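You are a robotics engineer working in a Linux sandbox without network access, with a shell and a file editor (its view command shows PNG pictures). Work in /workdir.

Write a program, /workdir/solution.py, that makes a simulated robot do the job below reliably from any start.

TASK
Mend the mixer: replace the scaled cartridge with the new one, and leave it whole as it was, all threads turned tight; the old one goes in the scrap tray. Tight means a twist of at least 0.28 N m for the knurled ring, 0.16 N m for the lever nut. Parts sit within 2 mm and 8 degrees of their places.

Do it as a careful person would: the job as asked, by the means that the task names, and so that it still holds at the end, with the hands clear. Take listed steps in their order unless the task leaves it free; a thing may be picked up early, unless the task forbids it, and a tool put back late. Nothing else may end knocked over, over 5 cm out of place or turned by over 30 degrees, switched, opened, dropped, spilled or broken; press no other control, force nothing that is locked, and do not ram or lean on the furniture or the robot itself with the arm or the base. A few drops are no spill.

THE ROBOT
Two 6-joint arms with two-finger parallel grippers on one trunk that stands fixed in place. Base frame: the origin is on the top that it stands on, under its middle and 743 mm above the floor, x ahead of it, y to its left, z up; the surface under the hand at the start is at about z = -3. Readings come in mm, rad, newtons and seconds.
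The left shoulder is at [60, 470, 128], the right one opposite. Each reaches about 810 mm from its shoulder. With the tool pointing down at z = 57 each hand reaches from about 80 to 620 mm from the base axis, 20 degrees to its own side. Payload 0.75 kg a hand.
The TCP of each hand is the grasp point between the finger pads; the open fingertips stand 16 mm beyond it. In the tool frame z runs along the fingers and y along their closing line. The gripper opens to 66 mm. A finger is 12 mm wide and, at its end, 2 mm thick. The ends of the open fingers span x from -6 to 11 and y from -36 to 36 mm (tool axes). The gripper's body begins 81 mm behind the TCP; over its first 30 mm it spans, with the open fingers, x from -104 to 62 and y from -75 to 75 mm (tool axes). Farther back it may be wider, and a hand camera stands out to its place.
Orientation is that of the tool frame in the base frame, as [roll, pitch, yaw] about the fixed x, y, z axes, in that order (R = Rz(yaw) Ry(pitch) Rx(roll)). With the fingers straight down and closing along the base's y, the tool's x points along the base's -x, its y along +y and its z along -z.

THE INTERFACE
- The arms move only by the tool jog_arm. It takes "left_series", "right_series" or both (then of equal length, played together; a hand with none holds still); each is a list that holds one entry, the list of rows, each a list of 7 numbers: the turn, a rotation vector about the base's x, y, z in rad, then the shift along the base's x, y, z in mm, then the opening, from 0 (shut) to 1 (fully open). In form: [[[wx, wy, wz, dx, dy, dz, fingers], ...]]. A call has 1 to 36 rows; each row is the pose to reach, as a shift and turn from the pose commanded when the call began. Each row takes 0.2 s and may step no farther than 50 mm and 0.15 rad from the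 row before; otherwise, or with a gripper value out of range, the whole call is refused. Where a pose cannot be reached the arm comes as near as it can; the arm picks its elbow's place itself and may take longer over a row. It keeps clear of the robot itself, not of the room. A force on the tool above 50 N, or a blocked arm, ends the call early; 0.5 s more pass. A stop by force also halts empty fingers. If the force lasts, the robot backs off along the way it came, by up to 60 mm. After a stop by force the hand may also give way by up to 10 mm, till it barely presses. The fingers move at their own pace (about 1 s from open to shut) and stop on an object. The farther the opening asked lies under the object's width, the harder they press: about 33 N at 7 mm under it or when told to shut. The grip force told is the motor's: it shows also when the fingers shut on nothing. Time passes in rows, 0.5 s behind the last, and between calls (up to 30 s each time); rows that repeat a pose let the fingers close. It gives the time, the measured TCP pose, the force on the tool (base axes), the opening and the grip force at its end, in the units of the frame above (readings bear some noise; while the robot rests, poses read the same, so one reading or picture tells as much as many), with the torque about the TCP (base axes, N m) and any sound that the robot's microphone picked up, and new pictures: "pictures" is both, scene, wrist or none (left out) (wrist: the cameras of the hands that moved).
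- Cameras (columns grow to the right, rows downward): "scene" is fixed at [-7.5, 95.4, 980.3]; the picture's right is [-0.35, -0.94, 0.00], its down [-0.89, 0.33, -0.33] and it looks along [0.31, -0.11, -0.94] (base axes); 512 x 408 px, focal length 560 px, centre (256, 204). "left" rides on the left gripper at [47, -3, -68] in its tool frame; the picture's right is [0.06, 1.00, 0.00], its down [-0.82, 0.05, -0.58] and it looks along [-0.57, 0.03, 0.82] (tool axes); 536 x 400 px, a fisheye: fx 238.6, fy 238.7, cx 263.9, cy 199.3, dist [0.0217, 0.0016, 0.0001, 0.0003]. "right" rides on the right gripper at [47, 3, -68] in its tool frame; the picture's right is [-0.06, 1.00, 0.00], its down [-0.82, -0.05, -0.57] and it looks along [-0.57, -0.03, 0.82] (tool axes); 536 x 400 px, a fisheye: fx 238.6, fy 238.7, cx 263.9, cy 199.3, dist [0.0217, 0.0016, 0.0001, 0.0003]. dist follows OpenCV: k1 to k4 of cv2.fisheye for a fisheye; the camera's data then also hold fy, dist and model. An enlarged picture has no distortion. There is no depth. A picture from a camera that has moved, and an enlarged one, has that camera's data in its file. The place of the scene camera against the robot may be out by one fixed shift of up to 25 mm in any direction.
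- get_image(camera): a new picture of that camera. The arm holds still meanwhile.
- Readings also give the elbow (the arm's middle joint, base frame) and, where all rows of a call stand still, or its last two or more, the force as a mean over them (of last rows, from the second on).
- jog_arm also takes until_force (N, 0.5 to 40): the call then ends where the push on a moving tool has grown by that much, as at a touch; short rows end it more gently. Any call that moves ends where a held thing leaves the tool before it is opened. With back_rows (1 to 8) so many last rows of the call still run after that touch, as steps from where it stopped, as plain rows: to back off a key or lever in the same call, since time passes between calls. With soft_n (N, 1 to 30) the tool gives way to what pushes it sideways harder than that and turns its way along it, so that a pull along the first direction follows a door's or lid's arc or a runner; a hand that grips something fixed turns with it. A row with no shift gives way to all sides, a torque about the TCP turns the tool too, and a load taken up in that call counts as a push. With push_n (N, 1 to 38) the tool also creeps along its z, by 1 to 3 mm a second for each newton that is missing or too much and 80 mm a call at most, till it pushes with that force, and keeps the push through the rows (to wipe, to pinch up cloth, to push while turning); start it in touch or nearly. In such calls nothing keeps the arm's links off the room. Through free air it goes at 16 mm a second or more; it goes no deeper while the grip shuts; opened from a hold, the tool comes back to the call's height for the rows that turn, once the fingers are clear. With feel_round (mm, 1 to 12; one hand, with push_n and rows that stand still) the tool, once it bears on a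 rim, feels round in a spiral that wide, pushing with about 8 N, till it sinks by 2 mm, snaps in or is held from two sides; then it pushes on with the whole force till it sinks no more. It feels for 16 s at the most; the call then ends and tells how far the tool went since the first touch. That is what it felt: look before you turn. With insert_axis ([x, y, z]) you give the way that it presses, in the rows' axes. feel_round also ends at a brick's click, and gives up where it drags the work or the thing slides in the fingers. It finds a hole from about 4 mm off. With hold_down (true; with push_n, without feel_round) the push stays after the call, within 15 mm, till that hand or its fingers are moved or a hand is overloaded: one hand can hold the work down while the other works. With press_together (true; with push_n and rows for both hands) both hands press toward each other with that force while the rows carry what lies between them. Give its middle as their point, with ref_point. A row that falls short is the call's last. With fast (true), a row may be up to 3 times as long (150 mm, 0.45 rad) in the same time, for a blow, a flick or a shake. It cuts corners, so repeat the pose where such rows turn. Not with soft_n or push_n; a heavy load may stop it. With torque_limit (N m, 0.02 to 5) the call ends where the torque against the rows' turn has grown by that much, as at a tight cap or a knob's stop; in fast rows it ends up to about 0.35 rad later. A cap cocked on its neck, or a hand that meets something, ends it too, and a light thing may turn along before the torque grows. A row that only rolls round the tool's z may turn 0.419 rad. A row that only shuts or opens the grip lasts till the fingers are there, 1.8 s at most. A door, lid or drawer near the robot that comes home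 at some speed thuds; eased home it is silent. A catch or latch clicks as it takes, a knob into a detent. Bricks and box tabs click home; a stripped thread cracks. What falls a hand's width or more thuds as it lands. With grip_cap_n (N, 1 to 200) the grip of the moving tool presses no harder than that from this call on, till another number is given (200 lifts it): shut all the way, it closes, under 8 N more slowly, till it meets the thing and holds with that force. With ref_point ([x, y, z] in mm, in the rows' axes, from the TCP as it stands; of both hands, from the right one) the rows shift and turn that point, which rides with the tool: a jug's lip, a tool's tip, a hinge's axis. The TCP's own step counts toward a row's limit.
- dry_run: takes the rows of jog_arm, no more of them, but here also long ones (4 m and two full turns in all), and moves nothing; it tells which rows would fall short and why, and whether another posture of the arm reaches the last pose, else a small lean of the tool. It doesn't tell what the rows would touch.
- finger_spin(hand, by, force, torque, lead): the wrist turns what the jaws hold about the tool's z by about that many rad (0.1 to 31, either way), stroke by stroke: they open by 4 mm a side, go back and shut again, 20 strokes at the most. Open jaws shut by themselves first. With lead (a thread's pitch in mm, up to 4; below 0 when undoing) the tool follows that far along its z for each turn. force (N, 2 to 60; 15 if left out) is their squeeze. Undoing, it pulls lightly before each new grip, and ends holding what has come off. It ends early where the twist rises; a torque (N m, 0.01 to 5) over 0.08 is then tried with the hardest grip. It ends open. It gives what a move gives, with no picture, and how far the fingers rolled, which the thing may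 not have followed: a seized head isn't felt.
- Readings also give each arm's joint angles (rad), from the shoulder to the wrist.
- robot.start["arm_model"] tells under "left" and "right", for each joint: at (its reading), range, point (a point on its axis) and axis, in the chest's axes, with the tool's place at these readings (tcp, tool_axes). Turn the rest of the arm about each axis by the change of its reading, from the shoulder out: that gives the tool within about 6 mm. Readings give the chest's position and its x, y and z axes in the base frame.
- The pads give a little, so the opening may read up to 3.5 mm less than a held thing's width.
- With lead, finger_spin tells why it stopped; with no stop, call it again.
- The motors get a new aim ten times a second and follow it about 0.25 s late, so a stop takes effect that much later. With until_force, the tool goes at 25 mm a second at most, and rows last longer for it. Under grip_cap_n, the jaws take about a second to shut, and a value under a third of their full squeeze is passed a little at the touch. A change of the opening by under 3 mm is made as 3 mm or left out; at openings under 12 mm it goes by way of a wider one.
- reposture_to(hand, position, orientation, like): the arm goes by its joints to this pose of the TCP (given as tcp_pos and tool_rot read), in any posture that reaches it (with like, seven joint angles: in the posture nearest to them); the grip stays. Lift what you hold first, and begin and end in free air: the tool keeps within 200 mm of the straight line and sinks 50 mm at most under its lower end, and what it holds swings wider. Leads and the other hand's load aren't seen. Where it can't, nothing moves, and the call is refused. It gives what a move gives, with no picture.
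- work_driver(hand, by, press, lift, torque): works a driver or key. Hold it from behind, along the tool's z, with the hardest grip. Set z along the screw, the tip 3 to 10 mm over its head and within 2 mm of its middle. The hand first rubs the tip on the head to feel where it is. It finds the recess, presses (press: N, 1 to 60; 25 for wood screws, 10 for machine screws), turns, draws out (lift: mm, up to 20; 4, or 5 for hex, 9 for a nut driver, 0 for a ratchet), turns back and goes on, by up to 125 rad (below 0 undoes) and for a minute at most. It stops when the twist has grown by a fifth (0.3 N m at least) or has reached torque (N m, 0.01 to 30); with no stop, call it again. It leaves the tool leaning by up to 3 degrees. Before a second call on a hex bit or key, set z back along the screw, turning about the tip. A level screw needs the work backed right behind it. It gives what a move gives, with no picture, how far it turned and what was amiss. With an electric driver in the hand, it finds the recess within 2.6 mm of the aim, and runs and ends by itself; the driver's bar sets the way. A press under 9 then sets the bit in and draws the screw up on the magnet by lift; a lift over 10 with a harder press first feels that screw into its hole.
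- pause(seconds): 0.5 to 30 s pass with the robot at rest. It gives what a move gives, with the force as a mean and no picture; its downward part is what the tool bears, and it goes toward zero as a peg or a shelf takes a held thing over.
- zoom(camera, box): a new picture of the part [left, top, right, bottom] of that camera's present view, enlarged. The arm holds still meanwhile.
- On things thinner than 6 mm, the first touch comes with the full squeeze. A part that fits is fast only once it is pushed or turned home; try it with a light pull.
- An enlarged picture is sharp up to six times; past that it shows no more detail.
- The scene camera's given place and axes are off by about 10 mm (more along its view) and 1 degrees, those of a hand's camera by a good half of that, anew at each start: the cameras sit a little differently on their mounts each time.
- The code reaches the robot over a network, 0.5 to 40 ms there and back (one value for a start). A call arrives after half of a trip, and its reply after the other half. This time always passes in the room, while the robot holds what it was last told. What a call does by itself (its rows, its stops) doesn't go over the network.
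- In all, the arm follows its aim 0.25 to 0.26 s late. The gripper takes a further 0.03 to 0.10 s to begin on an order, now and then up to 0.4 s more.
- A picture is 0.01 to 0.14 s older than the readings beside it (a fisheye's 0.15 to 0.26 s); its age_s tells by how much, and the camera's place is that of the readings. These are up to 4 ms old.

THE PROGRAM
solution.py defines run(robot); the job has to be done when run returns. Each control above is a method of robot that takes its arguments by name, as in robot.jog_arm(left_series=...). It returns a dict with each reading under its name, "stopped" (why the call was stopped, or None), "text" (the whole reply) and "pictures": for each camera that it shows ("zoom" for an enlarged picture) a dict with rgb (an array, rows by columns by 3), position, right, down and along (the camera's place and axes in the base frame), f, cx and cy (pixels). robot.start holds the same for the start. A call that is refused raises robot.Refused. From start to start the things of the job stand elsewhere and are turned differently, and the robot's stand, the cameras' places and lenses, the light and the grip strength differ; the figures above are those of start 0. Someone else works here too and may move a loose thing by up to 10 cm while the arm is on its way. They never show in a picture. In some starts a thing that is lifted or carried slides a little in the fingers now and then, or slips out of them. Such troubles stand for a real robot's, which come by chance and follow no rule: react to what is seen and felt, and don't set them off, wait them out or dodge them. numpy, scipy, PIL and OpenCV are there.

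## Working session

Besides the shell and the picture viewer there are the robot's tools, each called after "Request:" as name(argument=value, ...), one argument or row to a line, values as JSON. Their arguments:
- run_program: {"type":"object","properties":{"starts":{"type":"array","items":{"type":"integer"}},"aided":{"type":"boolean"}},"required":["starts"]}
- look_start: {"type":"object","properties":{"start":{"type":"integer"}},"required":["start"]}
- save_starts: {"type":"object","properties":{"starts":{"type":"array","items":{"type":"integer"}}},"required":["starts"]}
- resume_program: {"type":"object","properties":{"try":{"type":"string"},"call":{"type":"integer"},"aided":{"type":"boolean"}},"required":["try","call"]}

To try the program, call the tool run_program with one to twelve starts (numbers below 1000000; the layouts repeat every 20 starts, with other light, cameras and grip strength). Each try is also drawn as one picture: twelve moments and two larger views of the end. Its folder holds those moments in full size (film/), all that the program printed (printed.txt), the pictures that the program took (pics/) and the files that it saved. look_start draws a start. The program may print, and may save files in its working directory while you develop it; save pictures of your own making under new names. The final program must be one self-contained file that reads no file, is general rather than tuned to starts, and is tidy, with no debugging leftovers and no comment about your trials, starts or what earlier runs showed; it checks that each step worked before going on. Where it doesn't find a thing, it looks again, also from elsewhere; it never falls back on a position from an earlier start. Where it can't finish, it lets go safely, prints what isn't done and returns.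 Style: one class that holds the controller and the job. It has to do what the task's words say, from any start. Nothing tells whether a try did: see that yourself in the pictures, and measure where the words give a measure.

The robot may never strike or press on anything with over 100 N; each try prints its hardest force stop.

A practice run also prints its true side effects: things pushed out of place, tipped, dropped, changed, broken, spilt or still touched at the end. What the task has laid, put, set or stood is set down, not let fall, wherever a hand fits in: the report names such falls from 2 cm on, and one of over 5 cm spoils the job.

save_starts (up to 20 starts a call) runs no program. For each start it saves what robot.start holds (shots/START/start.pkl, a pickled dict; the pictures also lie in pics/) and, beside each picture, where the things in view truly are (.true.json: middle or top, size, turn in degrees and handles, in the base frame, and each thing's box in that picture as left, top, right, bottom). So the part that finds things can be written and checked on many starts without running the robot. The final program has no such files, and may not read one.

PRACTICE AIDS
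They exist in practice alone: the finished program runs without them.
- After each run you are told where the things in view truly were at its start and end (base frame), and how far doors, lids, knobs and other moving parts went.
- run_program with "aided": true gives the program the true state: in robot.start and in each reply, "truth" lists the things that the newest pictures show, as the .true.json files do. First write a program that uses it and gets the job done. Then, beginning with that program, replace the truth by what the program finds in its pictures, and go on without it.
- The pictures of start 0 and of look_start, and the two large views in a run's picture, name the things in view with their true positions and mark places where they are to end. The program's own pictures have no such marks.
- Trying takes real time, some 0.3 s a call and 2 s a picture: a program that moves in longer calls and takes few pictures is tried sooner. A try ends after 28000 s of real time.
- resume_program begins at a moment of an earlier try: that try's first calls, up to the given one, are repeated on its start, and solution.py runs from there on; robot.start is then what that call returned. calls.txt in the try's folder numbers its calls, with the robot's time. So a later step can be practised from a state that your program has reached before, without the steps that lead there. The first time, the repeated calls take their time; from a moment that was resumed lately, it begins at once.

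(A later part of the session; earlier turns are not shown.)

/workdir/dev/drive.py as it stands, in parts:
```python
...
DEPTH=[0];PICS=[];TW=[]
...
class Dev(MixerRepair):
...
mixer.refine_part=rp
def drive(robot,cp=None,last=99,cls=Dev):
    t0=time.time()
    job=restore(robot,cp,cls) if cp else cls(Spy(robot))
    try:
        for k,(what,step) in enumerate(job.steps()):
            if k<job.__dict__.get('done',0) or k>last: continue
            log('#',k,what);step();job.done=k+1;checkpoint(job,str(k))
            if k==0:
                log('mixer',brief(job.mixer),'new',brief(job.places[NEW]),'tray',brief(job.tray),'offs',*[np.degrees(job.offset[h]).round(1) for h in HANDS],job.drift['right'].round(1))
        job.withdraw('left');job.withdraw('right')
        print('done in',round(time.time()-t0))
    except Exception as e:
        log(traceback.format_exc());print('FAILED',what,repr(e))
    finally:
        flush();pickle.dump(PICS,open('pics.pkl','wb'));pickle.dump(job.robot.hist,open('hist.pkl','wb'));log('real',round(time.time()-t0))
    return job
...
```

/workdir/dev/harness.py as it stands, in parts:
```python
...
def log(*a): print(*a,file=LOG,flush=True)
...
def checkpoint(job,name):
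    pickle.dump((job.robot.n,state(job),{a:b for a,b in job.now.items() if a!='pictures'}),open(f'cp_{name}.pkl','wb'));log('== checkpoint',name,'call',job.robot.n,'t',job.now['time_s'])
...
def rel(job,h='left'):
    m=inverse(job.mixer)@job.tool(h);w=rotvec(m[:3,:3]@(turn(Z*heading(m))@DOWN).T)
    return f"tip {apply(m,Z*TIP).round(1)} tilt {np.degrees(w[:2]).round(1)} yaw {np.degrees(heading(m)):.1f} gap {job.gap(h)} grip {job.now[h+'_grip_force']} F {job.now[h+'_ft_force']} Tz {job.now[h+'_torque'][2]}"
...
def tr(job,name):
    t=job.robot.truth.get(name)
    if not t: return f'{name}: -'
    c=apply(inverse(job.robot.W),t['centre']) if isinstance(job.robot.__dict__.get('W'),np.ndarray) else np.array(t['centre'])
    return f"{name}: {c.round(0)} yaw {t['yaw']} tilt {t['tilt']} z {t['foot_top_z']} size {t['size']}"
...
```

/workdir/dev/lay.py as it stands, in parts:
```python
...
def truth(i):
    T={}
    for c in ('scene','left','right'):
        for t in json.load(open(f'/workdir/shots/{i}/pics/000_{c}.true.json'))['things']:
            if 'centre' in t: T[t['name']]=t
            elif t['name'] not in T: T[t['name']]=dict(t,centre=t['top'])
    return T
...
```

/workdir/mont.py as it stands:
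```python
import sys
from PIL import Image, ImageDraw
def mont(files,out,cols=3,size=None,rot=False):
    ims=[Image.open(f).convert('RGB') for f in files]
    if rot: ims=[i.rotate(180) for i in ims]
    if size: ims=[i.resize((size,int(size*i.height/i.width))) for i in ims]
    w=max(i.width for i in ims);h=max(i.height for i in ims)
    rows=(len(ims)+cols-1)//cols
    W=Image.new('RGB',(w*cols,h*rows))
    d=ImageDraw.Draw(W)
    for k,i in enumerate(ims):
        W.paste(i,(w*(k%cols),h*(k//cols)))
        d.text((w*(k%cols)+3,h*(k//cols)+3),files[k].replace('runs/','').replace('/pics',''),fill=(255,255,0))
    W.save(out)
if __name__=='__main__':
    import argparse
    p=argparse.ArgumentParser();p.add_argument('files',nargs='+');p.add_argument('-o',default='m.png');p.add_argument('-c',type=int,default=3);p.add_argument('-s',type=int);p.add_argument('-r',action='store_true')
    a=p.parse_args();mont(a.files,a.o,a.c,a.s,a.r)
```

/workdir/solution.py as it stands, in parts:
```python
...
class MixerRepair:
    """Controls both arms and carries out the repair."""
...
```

Request:
run_program(
  starts=[318,300,301,302,308,310,313,319,305,315,316,304],
)

```text
start 318: the program ran to its end; ended at 1382 s after 1041 calls; force stops 0; side effects: none; picture: runs/039_start318/film.png
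truly, at the start (base frame, mm): new cartridge middle [120.0, -93.0, 37.0], turned -178.0 degrees; mixer lever middle [216.0, 96.0, 134.0], turned -93.0 degrees; dome cover middle [248.0, 94.0, 112.0], turned -93.0 degrees; lever nut middle [248.0, 94.0, 148.0], turned -93.0 degrees; scrap tray top [283.0, -221.0, -2.0], turned -77.0 degrees; scrap tray middle [283.0, -221.0, 9.0], turned -77.0 degrees; leaflet middle [576.0, 10.0, 126.0], turned -106.0 degrees
truly, at the end (base frame, mm): new cartridge middle [248.0, 94.0, 107.0], turned 86.0 degrees; mixer lever middle [215.0, 96.0, 134.0], turned -94.0 degrees; knurled ring middle [248.0, 94.0, 103.0], turned 70.0 degrees; dome cover middle [248.0, 94.0, 112.0], turned -92.0 degrees; lever nut middle [248.0, 94.0, 148.0], turned -104.0 degrees; scaled cartridge middle [285.0, -216.0, 41.0], turned -95.0 degrees; scrap tray top [283.0, -221.0, -2.0], turned -77.0 degrees; scrap tray middle [283.0, -221.0, 9.0], turned -77.0 degrees
The mixer is whole again, with the new cartridge; the old one is in the scrap tray.

start 300: the program ran to its end; ended at 1384 s after 1053 calls; force stops 0; side effects: none; picture: runs/039_start300/film.png
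truly, at the start (base frame, mm): new cartridge middle [203.0, -136.0, 41.0], turned -110.0 degrees; mixer lever middle [250.0, 59.0, 138.0], turned -93.0 degrees; dome cover middle [282.0, 57.0, 116.0], turned -93.0 degrees; lever nut middle [282.0, 57.0, 151.0], turned -93.0 degrees; scrap tray top [331.0, -168.0, 1.0], turned -111.0 degrees; scrap tray middle [331.0, -168.0, 12.0], turned -111.0 degrees; leaflet middle [606.0, 2.0, 130.0], turned -98.0 degrees
truly, at the end (base frame, mm): mixer lever middle [251.0, 58.0, 138.0], turned -92.0 degrees; knurled ring middle [282.0, 57.0, 107.0], turned 30.0 degrees; dome cover middle [282.0, 57.0, 116.0], turned -102.0 degrees; lever nut middle [282.0, 57.0, 151.0], turned -106.0 degrees; scaled cartridge middle [331.0, -161.0, 45.0], turned -94.0 degrees; scrap tray top [331.0, -167.0, 1.0], turned -111.0 degrees; scrap tray middle [331.0, -167.0, 12.0], turned -111.0 degrees
The mixer is whole again, with the new cartridge; the old one is in the scrap tray.

start 301: the program ran to its end; ended at 1211 s after 940 calls; force stops 0; side effects: none; picture: runs/039_start301/film.png
truly, at the start (base frame, mm): new cartridge middle [253.0, 282.0, 42.0], turned -60.0 degrees; mixer lever middle [147.0, 188.0, 137.0], turned -77.0 degrees; dome cover middle [179.0, 195.0, 117.0], turned -77.0 degrees; lever nut middle [179.0, 195.0, 154.0], turned 36.0 degrees; scrap tray top [163.0, -92.0, 2.0], turned 79.0 degrees; leaflet middle [500.0, 350.0, 131.0], turned -87.0 degrees
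truly, at the end (base frame, mm): new cartridge middle [179.0, 196.0, 112.0], turned -77.0 degrees; mixer lever middle [147.0, 188.0, 139.0], turned -77.0 degrees; dome cover middle [179.0, 195.0, 117.0], turned 136.0 degrees; lever nut middle [179.0, 195.0, 152.0], turned 116.0 degrees; scaled cartridge middle [162.0, -94.0, 46.0], turned -167.0 degrees; scrap tray top [163.0, -92.0, 2.0], turned 79.0 degrees; leaflet middle [500.0, 350.0, 131.0], turned -87.0 degrees
The mixer is whole again, with the new cartridge; the old one is in the scrap tray.

start 302: the program ran to its end; ended at 2103 s after 1652 calls; force stops 2, the hardest at 58 N; side effects: none; picture: runs/039_start302/film.png
truly, at the start (base frame, mm): new cartridge middle [88.0, 28.0, 39.0], turned -6.0 degrees; mixer lever middle [270.0, 88.0, 135.0], turned -105.0 degrees; dome cover middle [302.0, 79.0, 114.0], turned -105.0 degrees; lever nut middle [302.0, 79.0, 151.0], turned -166.0 degrees; scrap tray top [277.0, -187.0, 0.0], turned -95.0 degrees; scrap tray middle [277.0, -187.0, 11.0], turned -95.0 degrees; leaflet middle [555.0, 94.0, 128.0], turned -94.0 degrees
truly, at the end (base frame, mm): new cartridge middle [302.0, 80.0, 109.0], turned -103.0 degrees; mixer lever middle [233.0, 249.0, 6.0], turned 146.0 degrees; knurled ring middle [302.0, 79.0, 106.0], turned 7.0 degrees; dome cover middle [119.0, 185.0, 6.0], turned 78.0 degrees; lever nut middle [335.0, 211.0, 3.0], turned 144.0 degrees; scaled cartridge middle [269.0, -187.0, 43.0], turned 150.0 degrees; scrap tray top [277.0, -187.0, 0.0], turned -95.0 degrees; scrap tray middle [277.0, -187.0, 11.0], turned -95.0 degrees
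Stopped: the dome could not be picked up. Not done: fit the dome; fit the lever; fit the nut; leave the lever in line with the spout.

start 308: the program ran to its end; ended at 1056 s after 751 calls; force stops 0; side effects: none; picture: runs/039_start308/film.png
truly, at the start (base frame, mm): new cartridge middle [125.0, 25.0, 41.0], turned -89.0 degrees; mixer lever middle [191.0, 70.0, 138.0], turned -95.0 degrees; dome cover middle [223.0, 67.0, 116.0], turned -95.0 degrees; lever nut middle [223.0, 67.0, 152.0], turned 22.0 degrees; scrap tray top [274.0, -217.0, 2.0], turned -106.0 degrees; scrap tray middle [274.0, -217.0, 13.0], turned -106.0 degrees; leaflet middle [520.0, 152.0, 130.0], turned -108.0 degrees
truly, at the end (base frame, mm): new cartridge middle [224.0, 67.0, 111.0], turned -94.0 degrees; mixer lever middle [159.0, 224.0, 9.0], turned -87.0 degrees; knurled ring middle [97.0, 152.0, 7.0], turned -18.0 degrees; dome cover middle [359.0, 212.0, 8.0], turned -51.0 degrees; lever nut middle [275.0, 200.0, 5.0], turned -29.0 degrees; scaled cartridge middle [276.0, -221.0, 45.0], turned 179.0 degrees; scrap tray top [274.0, -217.0, 2.0], turned -106.0 degrees; scrap tray middle [274.0, -217.0, 13.0], turned -106.0 degrees; leaflet middle [520.0, 152.0, 130.0], turned -108.0 degrees
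Stopped: the ring could not be picked up. Not done: fit the ring; fit the dome; fit the lever; fit the nut; leave the lever in line with the spout.

start 310: the program ran to its end; ended at 1219 s after 951 calls; force stops 0; side effects: none; picture: runs/039_start310/film.png
truly, at the start (base frame, mm): new cartridge middle [36.0, 125.0, 37.0], turned -148.0 degrees; mixer lever middle [190.0, 214.0, 134.0], turned -76.0 degrees; dome cover middle [222.0, 222.0, 112.0], turned -76.0 degrees; lever nut middle [222.0, 222.0, 148.0], turned -76.0 degrees; scrap tray top [148.0, -37.0, -2.0], turned 92.0 degrees; leaflet middle [527.0, 332.0, 126.0], turned -93.0 degrees
truly, at the end (base frame, mm): new cartridge middle [222.0, 222.0, 107.0], turned -76.0 degrees; mixer lever middle [190.0, 215.0, 134.0], turned -76.0 degrees; knurled ring middle [222.0, 222.0, 103.0], turned -95.0 degrees; dome cover middle [222.0, 222.0, 112.0], turned -134.0 degrees; lever nut middle [222.0, 222.0, 148.0], turned -112.0 degrees; scaled cartridge middle [155.0, -1.0, 41.0], turned -168.0 degrees; scrap tray top [148.0, -37.0, -2.0], turned 92.0 degrees; leaflet middle [527.0, 332.0, 126.0], turned -93.0 degrees
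The mixer is whole again, with the new cartridge; the old one is in the scrap tray.

start 313: the program ran to its end; ended at 2046 s after 1643 calls; force stops 0; side effects: none; picture: runs/039_start313/film.png
truly, at the start (base frame, mm): new cartridge middle [325.0, 151.0, 42.0], turned -111.0 degrees; mixer lever middle [192.0, 145.0, 139.0], turned -92.0 degrees; dome cover middle [224.0, 144.0, 117.0], turned -92.0 degrees; lever nut middle [224.0, 144.0, 152.0], turned -92.0 degrees; scrap tray top [348.0, -108.0, 2.0], turned -65.0 degrees; leaflet middle [548.0, 231.0, 131.0], turned -96.0 degrees
truly, at the end (base frame, mm): new cartridge middle [224.0, 144.0, 112.0], turned -92.0 degrees; mixer lever middle [191.0, 146.0, 139.0], turned -92.0 degrees; knurled ring middle [224.0, 144.0, 108.0], turned 97.0 degrees; dome cover middle [224.0, 144.0, 117.0], turned 80.0 degrees; lever nut middle [224.0, 144.0, 152.0], turned 88.0 degrees; scaled cartridge middle [345.0, -110.0, 46.0], turned -92.0 degrees; scrap tray top [348.0, -108.0, 2.0], turned -65.0 degrees; leaflet middle [548.0, 231.0, 131.0], turned -96.0 degrees
The mixer is whole again, with the new cartridge; the old one is in the scrap tray.

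start 319: the program ran to its end; ended at 1374 s after 1034 calls; force stops 0; side effects: none; picture: runs/039_start319/film.png
truly, at the start (base frame, mm): new cartridge middle [161.0, 93.0, 39.0], turned -85.0 degrees; mixer lever middle [241.0, 110.0, 137.0], turned -102.0 degrees; dome cover middle [273.0, 103.0, 115.0], turned -102.0 degrees; lever nut middle [273.0, 103.0, 150.0], turned -102.0 degrees; scrap tray top [158.0, -83.0, 0.0], turned -150.0 degrees; leaflet middle [578.0, 94.0, 129.0], turned -82.0 degrees
truly, at the end (base frame, mm): new cartridge middle [273.0, 102.0, 109.0], turned 78.0 degrees; mixer lever middle [242.0, 110.0, 137.0], turned -103.0 degrees; knurled ring middle [273.0, 103.0, 106.0], turned -62.0 degrees; dome cover middle [273.0, 103.0, 115.0], turned -76.0 degrees; lever nut middle [273.0, 103.0, 150.0], turned -121.0 degrees; scaled cartridge middle [162.0, -86.0, 43.0], turned -55.0 degrees; scrap tray top [158.0, -83.0, 0.0], turned -150.0 degrees
The mixer is whole again, with the new cartridge; the old one is in the scrap tray.

start 305: the program ran to its end; ended at 927 s after 649 calls; force stops 1, the hardest at 54 N; side effects: none; picture: runs/039_start305/film.png
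truly, at the start (base frame, mm): new cartridge middle [273.0, -53.0, 42.0], turned -56.0 degrees; mixer lever middle [288.0, 76.0, 139.0], turned -85.0 degrees; dome cover middle [321.0, 79.0, 117.0], turned -85.0 degrees; lever nut middle [321.0, 79.0, 153.0], turned 29.0 degrees; scrap tray top [459.0, -159.0, 3.0], turned -158.0 degrees; leaflet middle [547.0, 210.0, 131.0], turned -84.0 degrees; scrap tray middle [459.0, -159.0, 14.0], turned -158.0 degrees
truly, at the end (base frame, mm): new cartridge middle [321.0, 79.0, 112.0], turned -87.0 degrees; mixer lever middle [206.0, 217.0, 9.0], turned -78.0 degrees; knurled ring middle [218.0, 66.0, 8.0], turned -118.0 degrees; dome cover middle [355.0, 298.0, 9.0], turned -178.0 degrees; lever nut middle [321.0, 224.0, 6.0], turned -88.0 degrees; scaled cartridge middle [444.0, -175.0, 46.0], turned -103.0 degrees; scrap tray top [460.0, -158.0, 3.0], turned -158.0 degrees; leaflet middle [547.0, 210.0, 131.0], turned -84.0 degrees
Stopped: there is no room to grip the ring. Not done: fit the ring; fit the dome; fit the lever; fit the nut; leave the lever in line with the spout.

start 315: the program ran to its end; ended at 1280 s after 978 calls; force stops 0; side effects: none; picture: runs/039_start315/film.png
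truly, at the start (base frame, mm): new cartridge middle [135.0, 14.0, 42.0], turned -41.0 degrees; mixer lever middle [277.0, 97.0, 137.0], turned -88.0 degrees; dome cover middle [309.0, 98.0, 117.0], turned -88.0 degrees; lever nut middle [309.0, 98.0, 153.0], turned -121.0 degrees; scrap tray top [388.0, -49.0, 2.0], turned 7.0 degrees; scrap tray middle [388.0, -49.0, 13.0], turned 7.0 degrees; leaflet middle [646.0, 49.0, 131.0], turned -83.0 degrees
truly, at the end (base frame, mm): new cartridge middle [309.0, 98.0, 112.0], turned -88.0 degrees; mixer lever middle [277.0, 97.0, 139.0], turned -87.0 degrees; knurled ring middle [309.0, 98.0, 108.0], turned -45.0 degrees; dome cover middle [309.0, 98.0, 117.0], turned 93.0 degrees; lever nut middle [309.0, 98.0, 152.0], turned 22.0 degrees; scaled cartridge middle [352.0, -74.0, 46.0], turned -71.0 degrees; scrap tray top [388.0, -49.0, 2.0], turned 7.0 degrees
The mixer is whole again, with the new cartridge; the old one is in the scrap tray.

start 316: the program ran to its end; ended at 1334 s after 992 calls; force stops 0; side effects: none; picture: runs/039_start316/film.png
truly, at the start (base frame, mm): new cartridge middle [111.0, 152.0, 38.0], turned 35.0 degrees; mixer lever middle [193.0, 66.0, 135.0], turned -78.0 degrees; dome cover middle [225.0, 73.0, 113.0], turned -78.0 degrees; lever nut middle [225.0, 73.0, 148.0], turned 4.0 degrees; scrap tray top [123.0, -163.0, -2.0], turned 96.0 degrees; leaflet middle [443.0, 191.0, 127.0], turned -86.0 degrees
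truly, at the end (base frame, mm): new cartridge middle [224.0, 73.0, 108.0], turned 102.0 degrees; mixer lever middle [192.0, 66.0, 135.0], turned -78.0 degrees; dome cover middle [225.0, 73.0, 113.0], turned 129.0 degrees; lever nut middle [225.0, 73.0, 148.0], turned 166.0 degrees; scaled cartridge middle [126.0, -172.0, 42.0], turned -177.0 degrees; scrap tray top [123.0, -163.0, -2.0], turned 96.0 degrees; leaflet middle [443.0, 191.0, 127.0], turned -86.0 degrees
The mixer is whole again, with the new cartridge; the old one is in the scrap tray.

start 304: the program ran to its end; ended at 1331 s after 1021 calls; force stops 0; side effects: none; picture: runs/039_start304/film.png
truly, at the start (base frame, mm): new cartridge middle [125.0, 55.0, 35.0], turned -140.0 degrees; mixer lever middle [242.0, 136.0, 132.0], turned -98.0 degrees; dome cover middle [274.0, 132.0, 110.0], turned -98.0 degrees; lever nut middle [274.0, 132.0, 146.0], turned -18.0 degrees; scrap tray top [216.0, -124.0, -5.0], turned -97.0 degrees; leaflet middle [575.0, 212.0, 124.0], turned -101.0 degrees
truly, at the end (base frame, mm): new cartridge middle [274.0, 132.0, 105.0], turned -99.0 degrees; mixer lever middle [241.0, 135.0, 132.0], turned -97.0 degrees; dome cover middle [274.0, 132.0, 110.0], turned -103.0 degrees; lever nut middle [274.0, 132.0, 146.0], turned 62.0 degrees; scaled cartridge middle [212.0, -132.0, 39.0], turned 145.0 degrees; scrap tray top [216.0, -124.0, -5.0], turned -97.0 degrees; leaflet middle [575.0, 212.0, 124.0], turned -101.0 degrees
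The mixer is whole again, with the new cartridge; the old one is in the scrap tray.
```

```bash
cd /workdir && cp solution.py dev/fallback_039.py && for s in 302 305 308 313; do ls runs/039_start$s; ls runs/039_start$s/pics | grep png | tr '\n' ' '; echo; done; head -c 600 runs/039_start308/calls.txt; grep -n -i "stop" runs/039_start30[25]/calls.txt | cut -c1-250
```

```text
calls.txt
film
film.png
pics
printed.txt
solution.py
000_left.png 000_right.png 000_scene.png 005_zoom.png 008_zoom.png 013_zoom.png 016_zoom.png 021_left.png 024_zoom.png 028_zoom.png 032_zoom.png 036_zoom.png 039_zoom.png 044_zoom.png 048_zoom.png 051_zoom.png 055_zoom.png 059_left.png 061_zoom.png 065_left.png 069_left.png 073_left.png 076_left.png 082_zoom.png 085_zoom.png 089_zoom.png 092_zoom.png 096_zoom.png 099_right.png 1013_zoom.png 1036_zoom.png 103_right.png 106_right.png 110_right.png 113_right.png 1288_left.png 1291_zoom.png 1301_zoom.png 1306_zoom.png 1338_zoom.png 1363_left.png 1365_zoom.png 1370_zoom.png 1382_zoom.png 1389_zoom.png 1565_zoom.png 1575_zoom.png 1581_left.png 1583_zoom.png 1589_zoom.png 1593_zoom.png 1599_left.png 1601_zoom.png 1606_zoom.png 1614_zoom.png 1620_left.png 1622_zoom.png 1627_zoom.png 1632_zoom.png 1638_left.png 1640_zoom.png 1645_zoom.png 1650_zoom.png 1656_left.png 1658_zoom.png 1663_zoom.png 1672_zoom.png 1678_left.png 1680_zoom.png 1685_zoom.png 1690_zoom.png 1696_left.png 1698_zoom.png 1703_zoom.png 1713_zoom.png 1719_left.png 1721_zoom.png 190_left.png 193_zoom.png 207_zoom.png 237_left.png 240_zoom.png 255_zoom.png 288_left.png 291_zoom.png 306_zoom.png 370_left.png 373_zoom.png 385_zoom.png 426_left.png 429_zoom.png 442_zoom.png 450_zoom.png 462_zoom.png 476_right.png 479_zoom.png 494_right.png 501_zoom.png 507_zoom.png 517_zoom.png 521_left.png 524_zoom.png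 536_zoom.png 540_zoom.png 549_zoom.png 556_zoom.png 631_zoom.png 643_zoom.png 653_zoom.png 964_left.png 967_zoom.png 977_zoom.png 982_zoom.png 
calls.txt
film
film.png
pics
printed.txt
solution.py
000_left.png 000_right.png 000_scene.png 005_zoom.png 008_zoom.png 013_zoom.png 016_zoom.png 021_left.png 024_zoom.png 028_zoom.png 032_zoom.png 036_zoom.png 039_zoom.png 044_zoom.png 048_zoom.png 051_zoom.png 055_zoom.png 059_left.png 061_zoom.png 065_left.png 069_left.png 073_left.png 076_left.png 082_zoom.png 085_zoom.png 089_zoom.png 092_zoom.png 096_zoom.png 099_right.png 103_right.png 106_right.png 110_right.png 113_right.png 208_left.png 212_zoom.png 226_zoom.png 256_left.png 259_zoom.png 272_zoom.png 307_left.png 310_zoom.png 324_zoom.png 396_left.png 399_zoom.png 412_zoom.png 468_left.png 471_zoom.png 484_zoom.png 491_zoom.png 501_zoom.png 508_right.png 511_zoom.png 523_right.png 530_zoom.png 536_zoom.png 550_right.png 553_zoom.png 566_zoom.png 574_zoom.png 579_zoom.png 586_zoom.png 659_zoom.png 666_left.png 668_zoom.png 670_zoom.png 674_left.png 676_zoom.png 678_zoom.png 681_left.png 683_zoom.png 685_zoom.png 689_left.png 691_zoom.png 693_zoom.png 697_left.png 699_zoom.png 701_zoom.png 
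calls.txt
film
film.png
pics
printed.txt
solution.py
000_left.png 000_right.png 000_scene.png 005_zoom.png 008_zoom.png 013_zoom.png 016_zoom.png 021_left.png 024_zoom.png 028_zoom.png 032_zoom.png 036_zoom.png 039_zoom.png 044_zoom.png 048_zoom.png 051_zoom.png 055_zoom.png 059_left.png 061_zoom.png 065_left.png 069_left.png 073_left.png 076_left.png 082_zoom.png 085_zoom.png 089_zoom.png 092_zoom.png 096_zoom.png 099_right.png 103_right.png 106_right.png 110_right.png 113_right.png 194_left.png 197_zoom.png 212_zoom.png 237_left.png 240_zoom.png 253_zoom.png 285_left.png 288_zoom.png 301_zoom.png 357_left.png 360_zoom.png 373_zoom.png 418_left.png 422_zoom.png 434_zoom.png 442_zoom.png 451_zoom.png 462_right.png 465_zoom.png 478_right.png 486_zoom.png 491_zoom.png 498_zoom.png 556_zoom.png 562_left.png 564_zoom.png 570_zoom.png 579_zoom.png 587_zoom.png 593_left.png 596_zoom.png 609_zoom.png 613_zoom.png 619_zoom.png 630_left.png 632_zoom.png 637_zoom.png 643_zoom.png 649_left.png 651_zoom.png 656_zoom.png 660_zoom.png 667_left.png 669_zoom.png 674_zoom.png 683_zoom.png 689_left.png 691_zoom.png 697_zoom.png 710_zoom.png 716_left.png 718_zoom.png 723_zoom.png 731_zoom.png 738_left.png 740_zoom.png 745_zoom.png 750_zoom.png 756_left.png 758_zoom.png 763_zoom.png 777_zoom.png 783_left.png 785_zoom.png 790_zoom.png 799_zoom.png 805_left.png 807_zoom.png 
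calls.txt
film
film.png
pics
printed.txt
solution.py
000_left.png 000_right.png 000_scene.png 004_zoom.png 008_zoom.png 012_zoom.png 016_zoom.png 021_left.png 024_zoom.png 028_zoom.png 032_zoom.png 036_zoom.png 039_zoom.png 042_zoom.png 047_zoom.png 051_zoom.png 054_zoom.png 058_zoom.png 062_left.png 064_zoom.png 068_left.png 072_left.png 076_left.png 079_left.png 085_zoom.png 088_zoom.png 092_zoom.png 095_zoom.png 099_zoom.png 102_right.png 106_right.png 109_right.png 1115_zoom.png 113_right.png 1146_zoom.png 1168_zoom.png 116_right.png 1386_zoom.png 1398_zoom.png 1410_zoom.png 1465_zoom.png 1487_zoom.png 1508_zoom.png 1714_zoom.png 260_left.png 263_zoom.png 280_zoom.png 337_left.png 340_zoom.png 355_zoom.png 391_left.png 394_zoom.png 408_zoom.png 624_left.png 627_zoom.png 641_zoom.png 698_left.png 701_zoom.png 715_zoom.png 724_zoom.png 732_zoom.png 739_right.png 742_zoom.png 754_right.png 761_zoom.png 778_zoom.png 801_zoom.png 886_zoom.png 910_zoom.png 933_zoom.png 
1 4.5 s jog_arm
2 5.9 s jog_arm
3 6.9 s pause
4 6.9 s zoom
5 8.2 s jog_arm
6 9.2 s pause
7 9.2 s zoom
8 10.4 s jog_arm
9 11.9 s jog_arm
10 13.0 s pause
11 13.0 s zoom
12 14.3 s jog_arm
13 15.3 s pause
14 15.3 s zoom
15 16.4 s jog_arm
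16 18.3 s jog_arm
17 19.3 s pause
18 19.3 s get_image
19 21.3 s jog_arm
20 22.3 s pause
21 22.3 s zoom
22 24.0 s jog_arm
23 25.0 s pause
24 25.0 s zoom
25 29.9 s jog_arm
26 30.9 s pause
27 30.9 s zoom
28 35.5 s jog_arm
29 36.5 s pause
30 36.5 s zoom
31 39.0 s jog_arm
32 40.0 s pause
33 40.1 s zoom
34 46.8 s jog_arm
35 49.3 s jog_arm
36 50.3 s pause
37 50.3 s zoom
```

View /workdir/runs/039_start308/film.png

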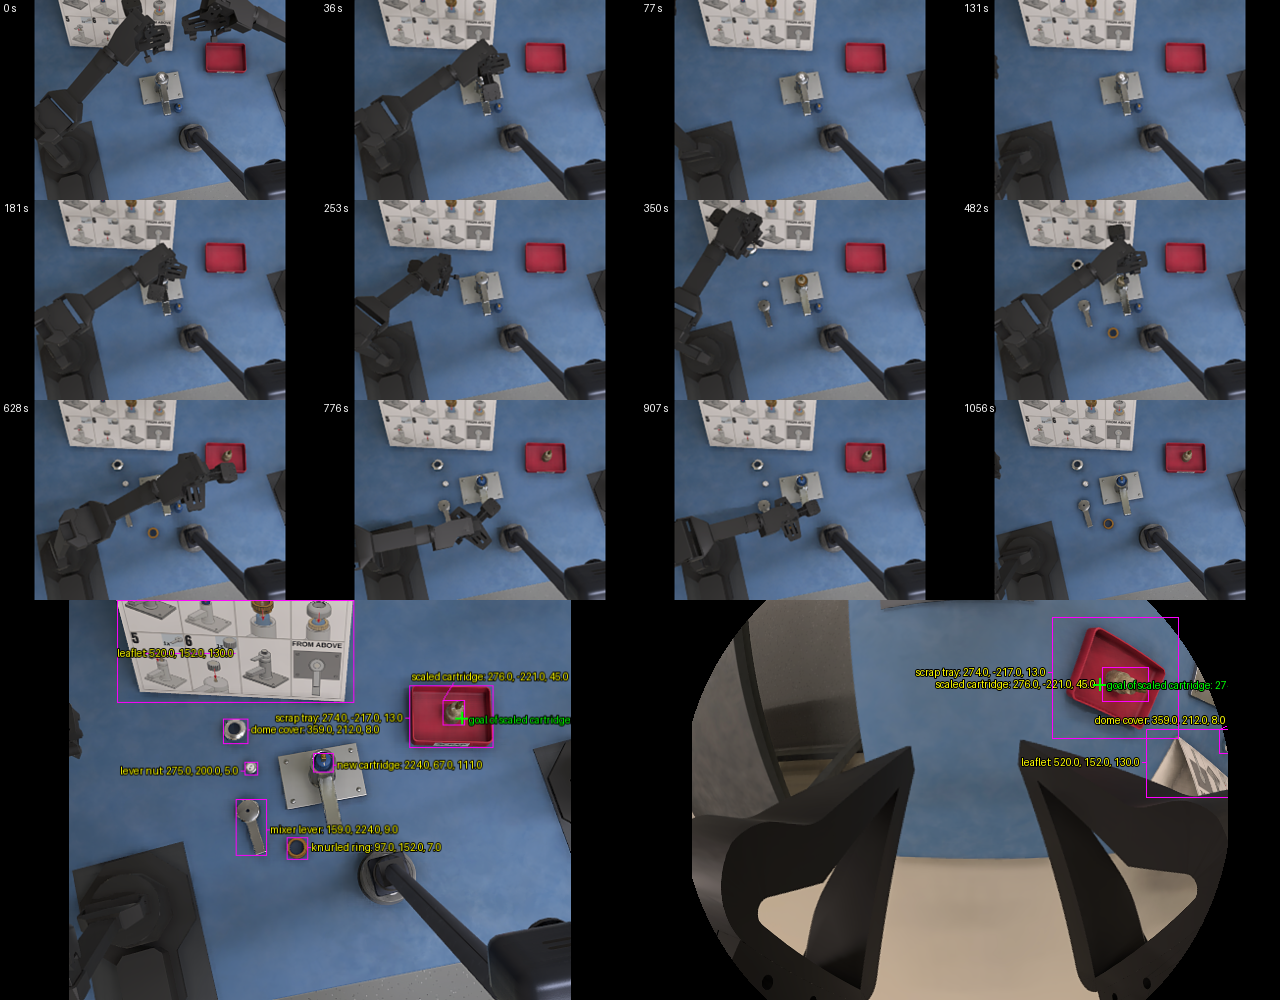

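```bash
cd /workdir && A=runs/039_start308/pics; B=runs/039_start302/pics; python3 mont.py $A/{556,564,570,579,587,596,609,613,619,637,643,660}_zoom.png $B/{1565,1575,1589,1593,1606,1614}_zoom.png -c 6 -s 300
```

```text
(no output)
```

View /workdir/m.png

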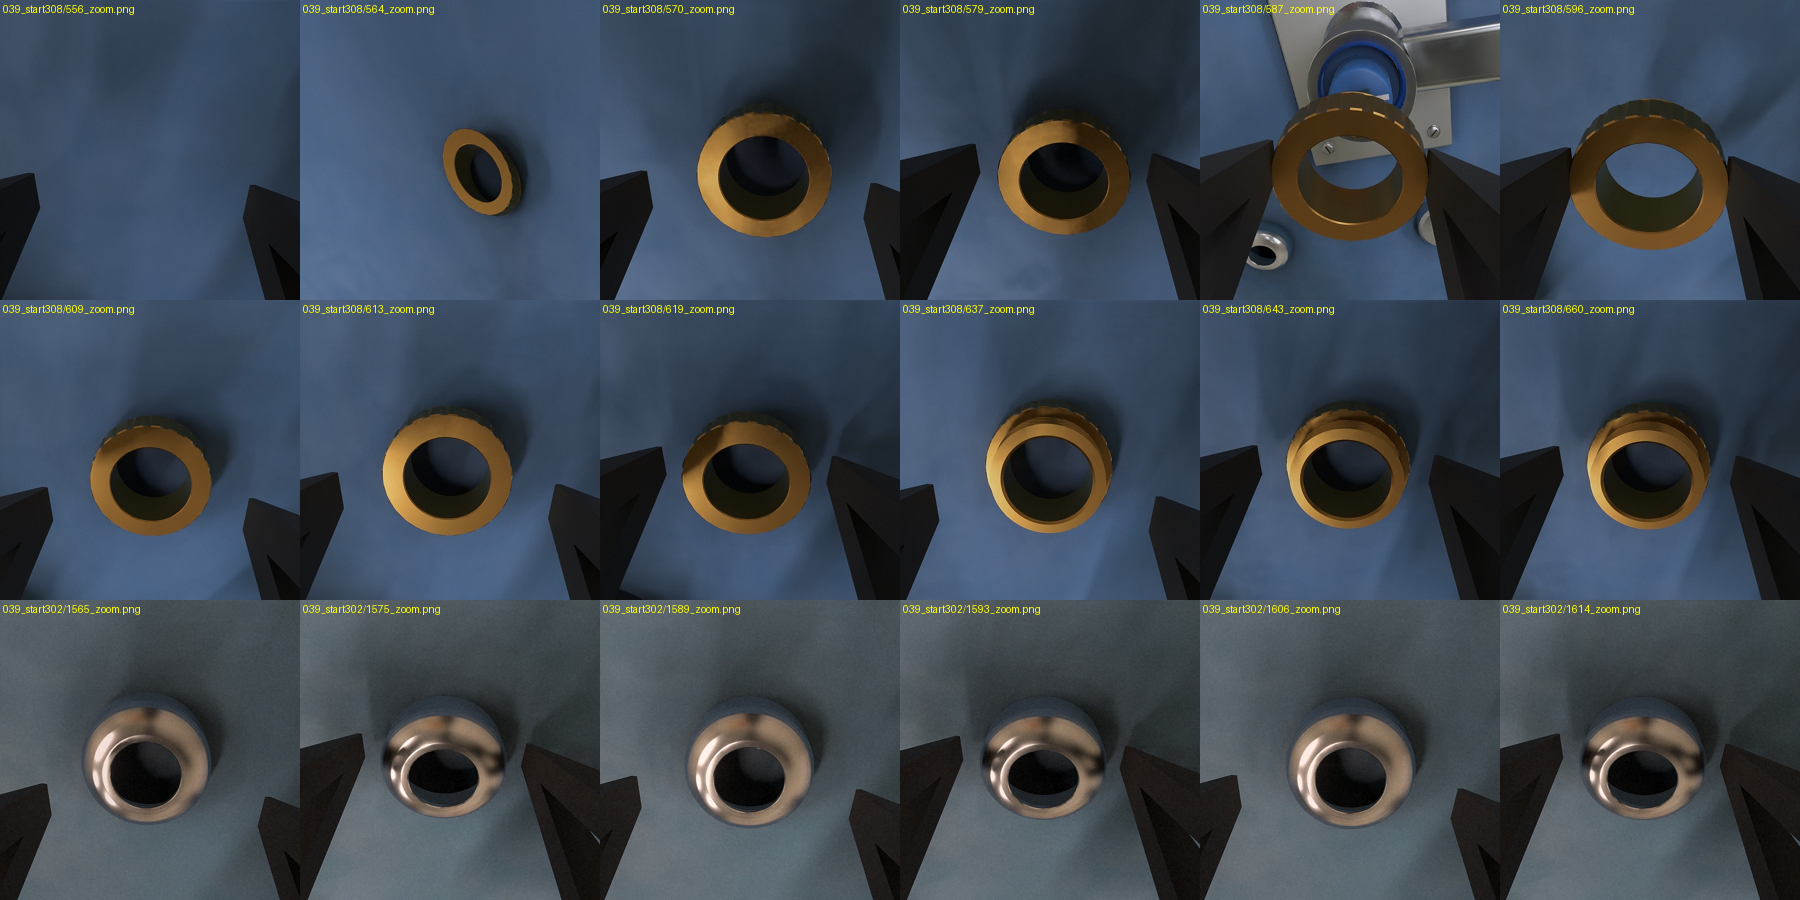

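```bash
cd /workdir && python3 - <<'E'
s=open('dev/drive.py').read()
s=s.replace("def drive(robot","""_rec=Dev.recover
def tell(job):
    job.robot.get_image(camera='scene')
    for n,t in job.robot.truth.items():
        if n not in('leaflet',): log('   TRUTH',tr(job,n))
def rec(s,name):
    tell(s);checkpoint(s,f'drop{s.robot.n}');return _rec(s,name)
Dev.recover=rec
_st=MixerRepair.settle
def st(s,hand,*a,**k):
    n=s.robot.n;r=_st(s,hand,*a,**k)
    if s.robot.n-n>6: log(' '*DEPTH[0]+f'[{s.robot.n}] settle took',s.robot.n-n,r,rel(s,hand),'sag',(s.extra_sag[hand]*1000).round(1),'play',(s.extra_play[hand]*1000).round(1))
    return r
Dev.settle=st
def drive(robot""")
s=s.replace("print('FAILED',what,repr(e))","print('FAILED',what,repr(e));tell(job);checkpoint(job,'fail')")
open('dev/drive.py','w').write(s)
E
cat > dev/driver.py <<'E'
import sys; sys.path.insert(0,'/workdir/dev')
from drive import *
def run(robot): drive(robot)
E
cp dev/driver.py solution.py; cd /tmp && python3 -c "import sys; sys.path.insert(0,'/workdir'); import solution"; cd /workdir;  B=runs/039_start302/pics; C=runs/039_start305/pics; python3 mont.py $B/{055,540,549,556,631,643,653,967,1036,1338,1389}_zoom.png $B/964_left.png $C/{659,668,670,701}_zoom.png $C/{666,697}_left.png -c 6 -s 300
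```

```text
(no output)
```

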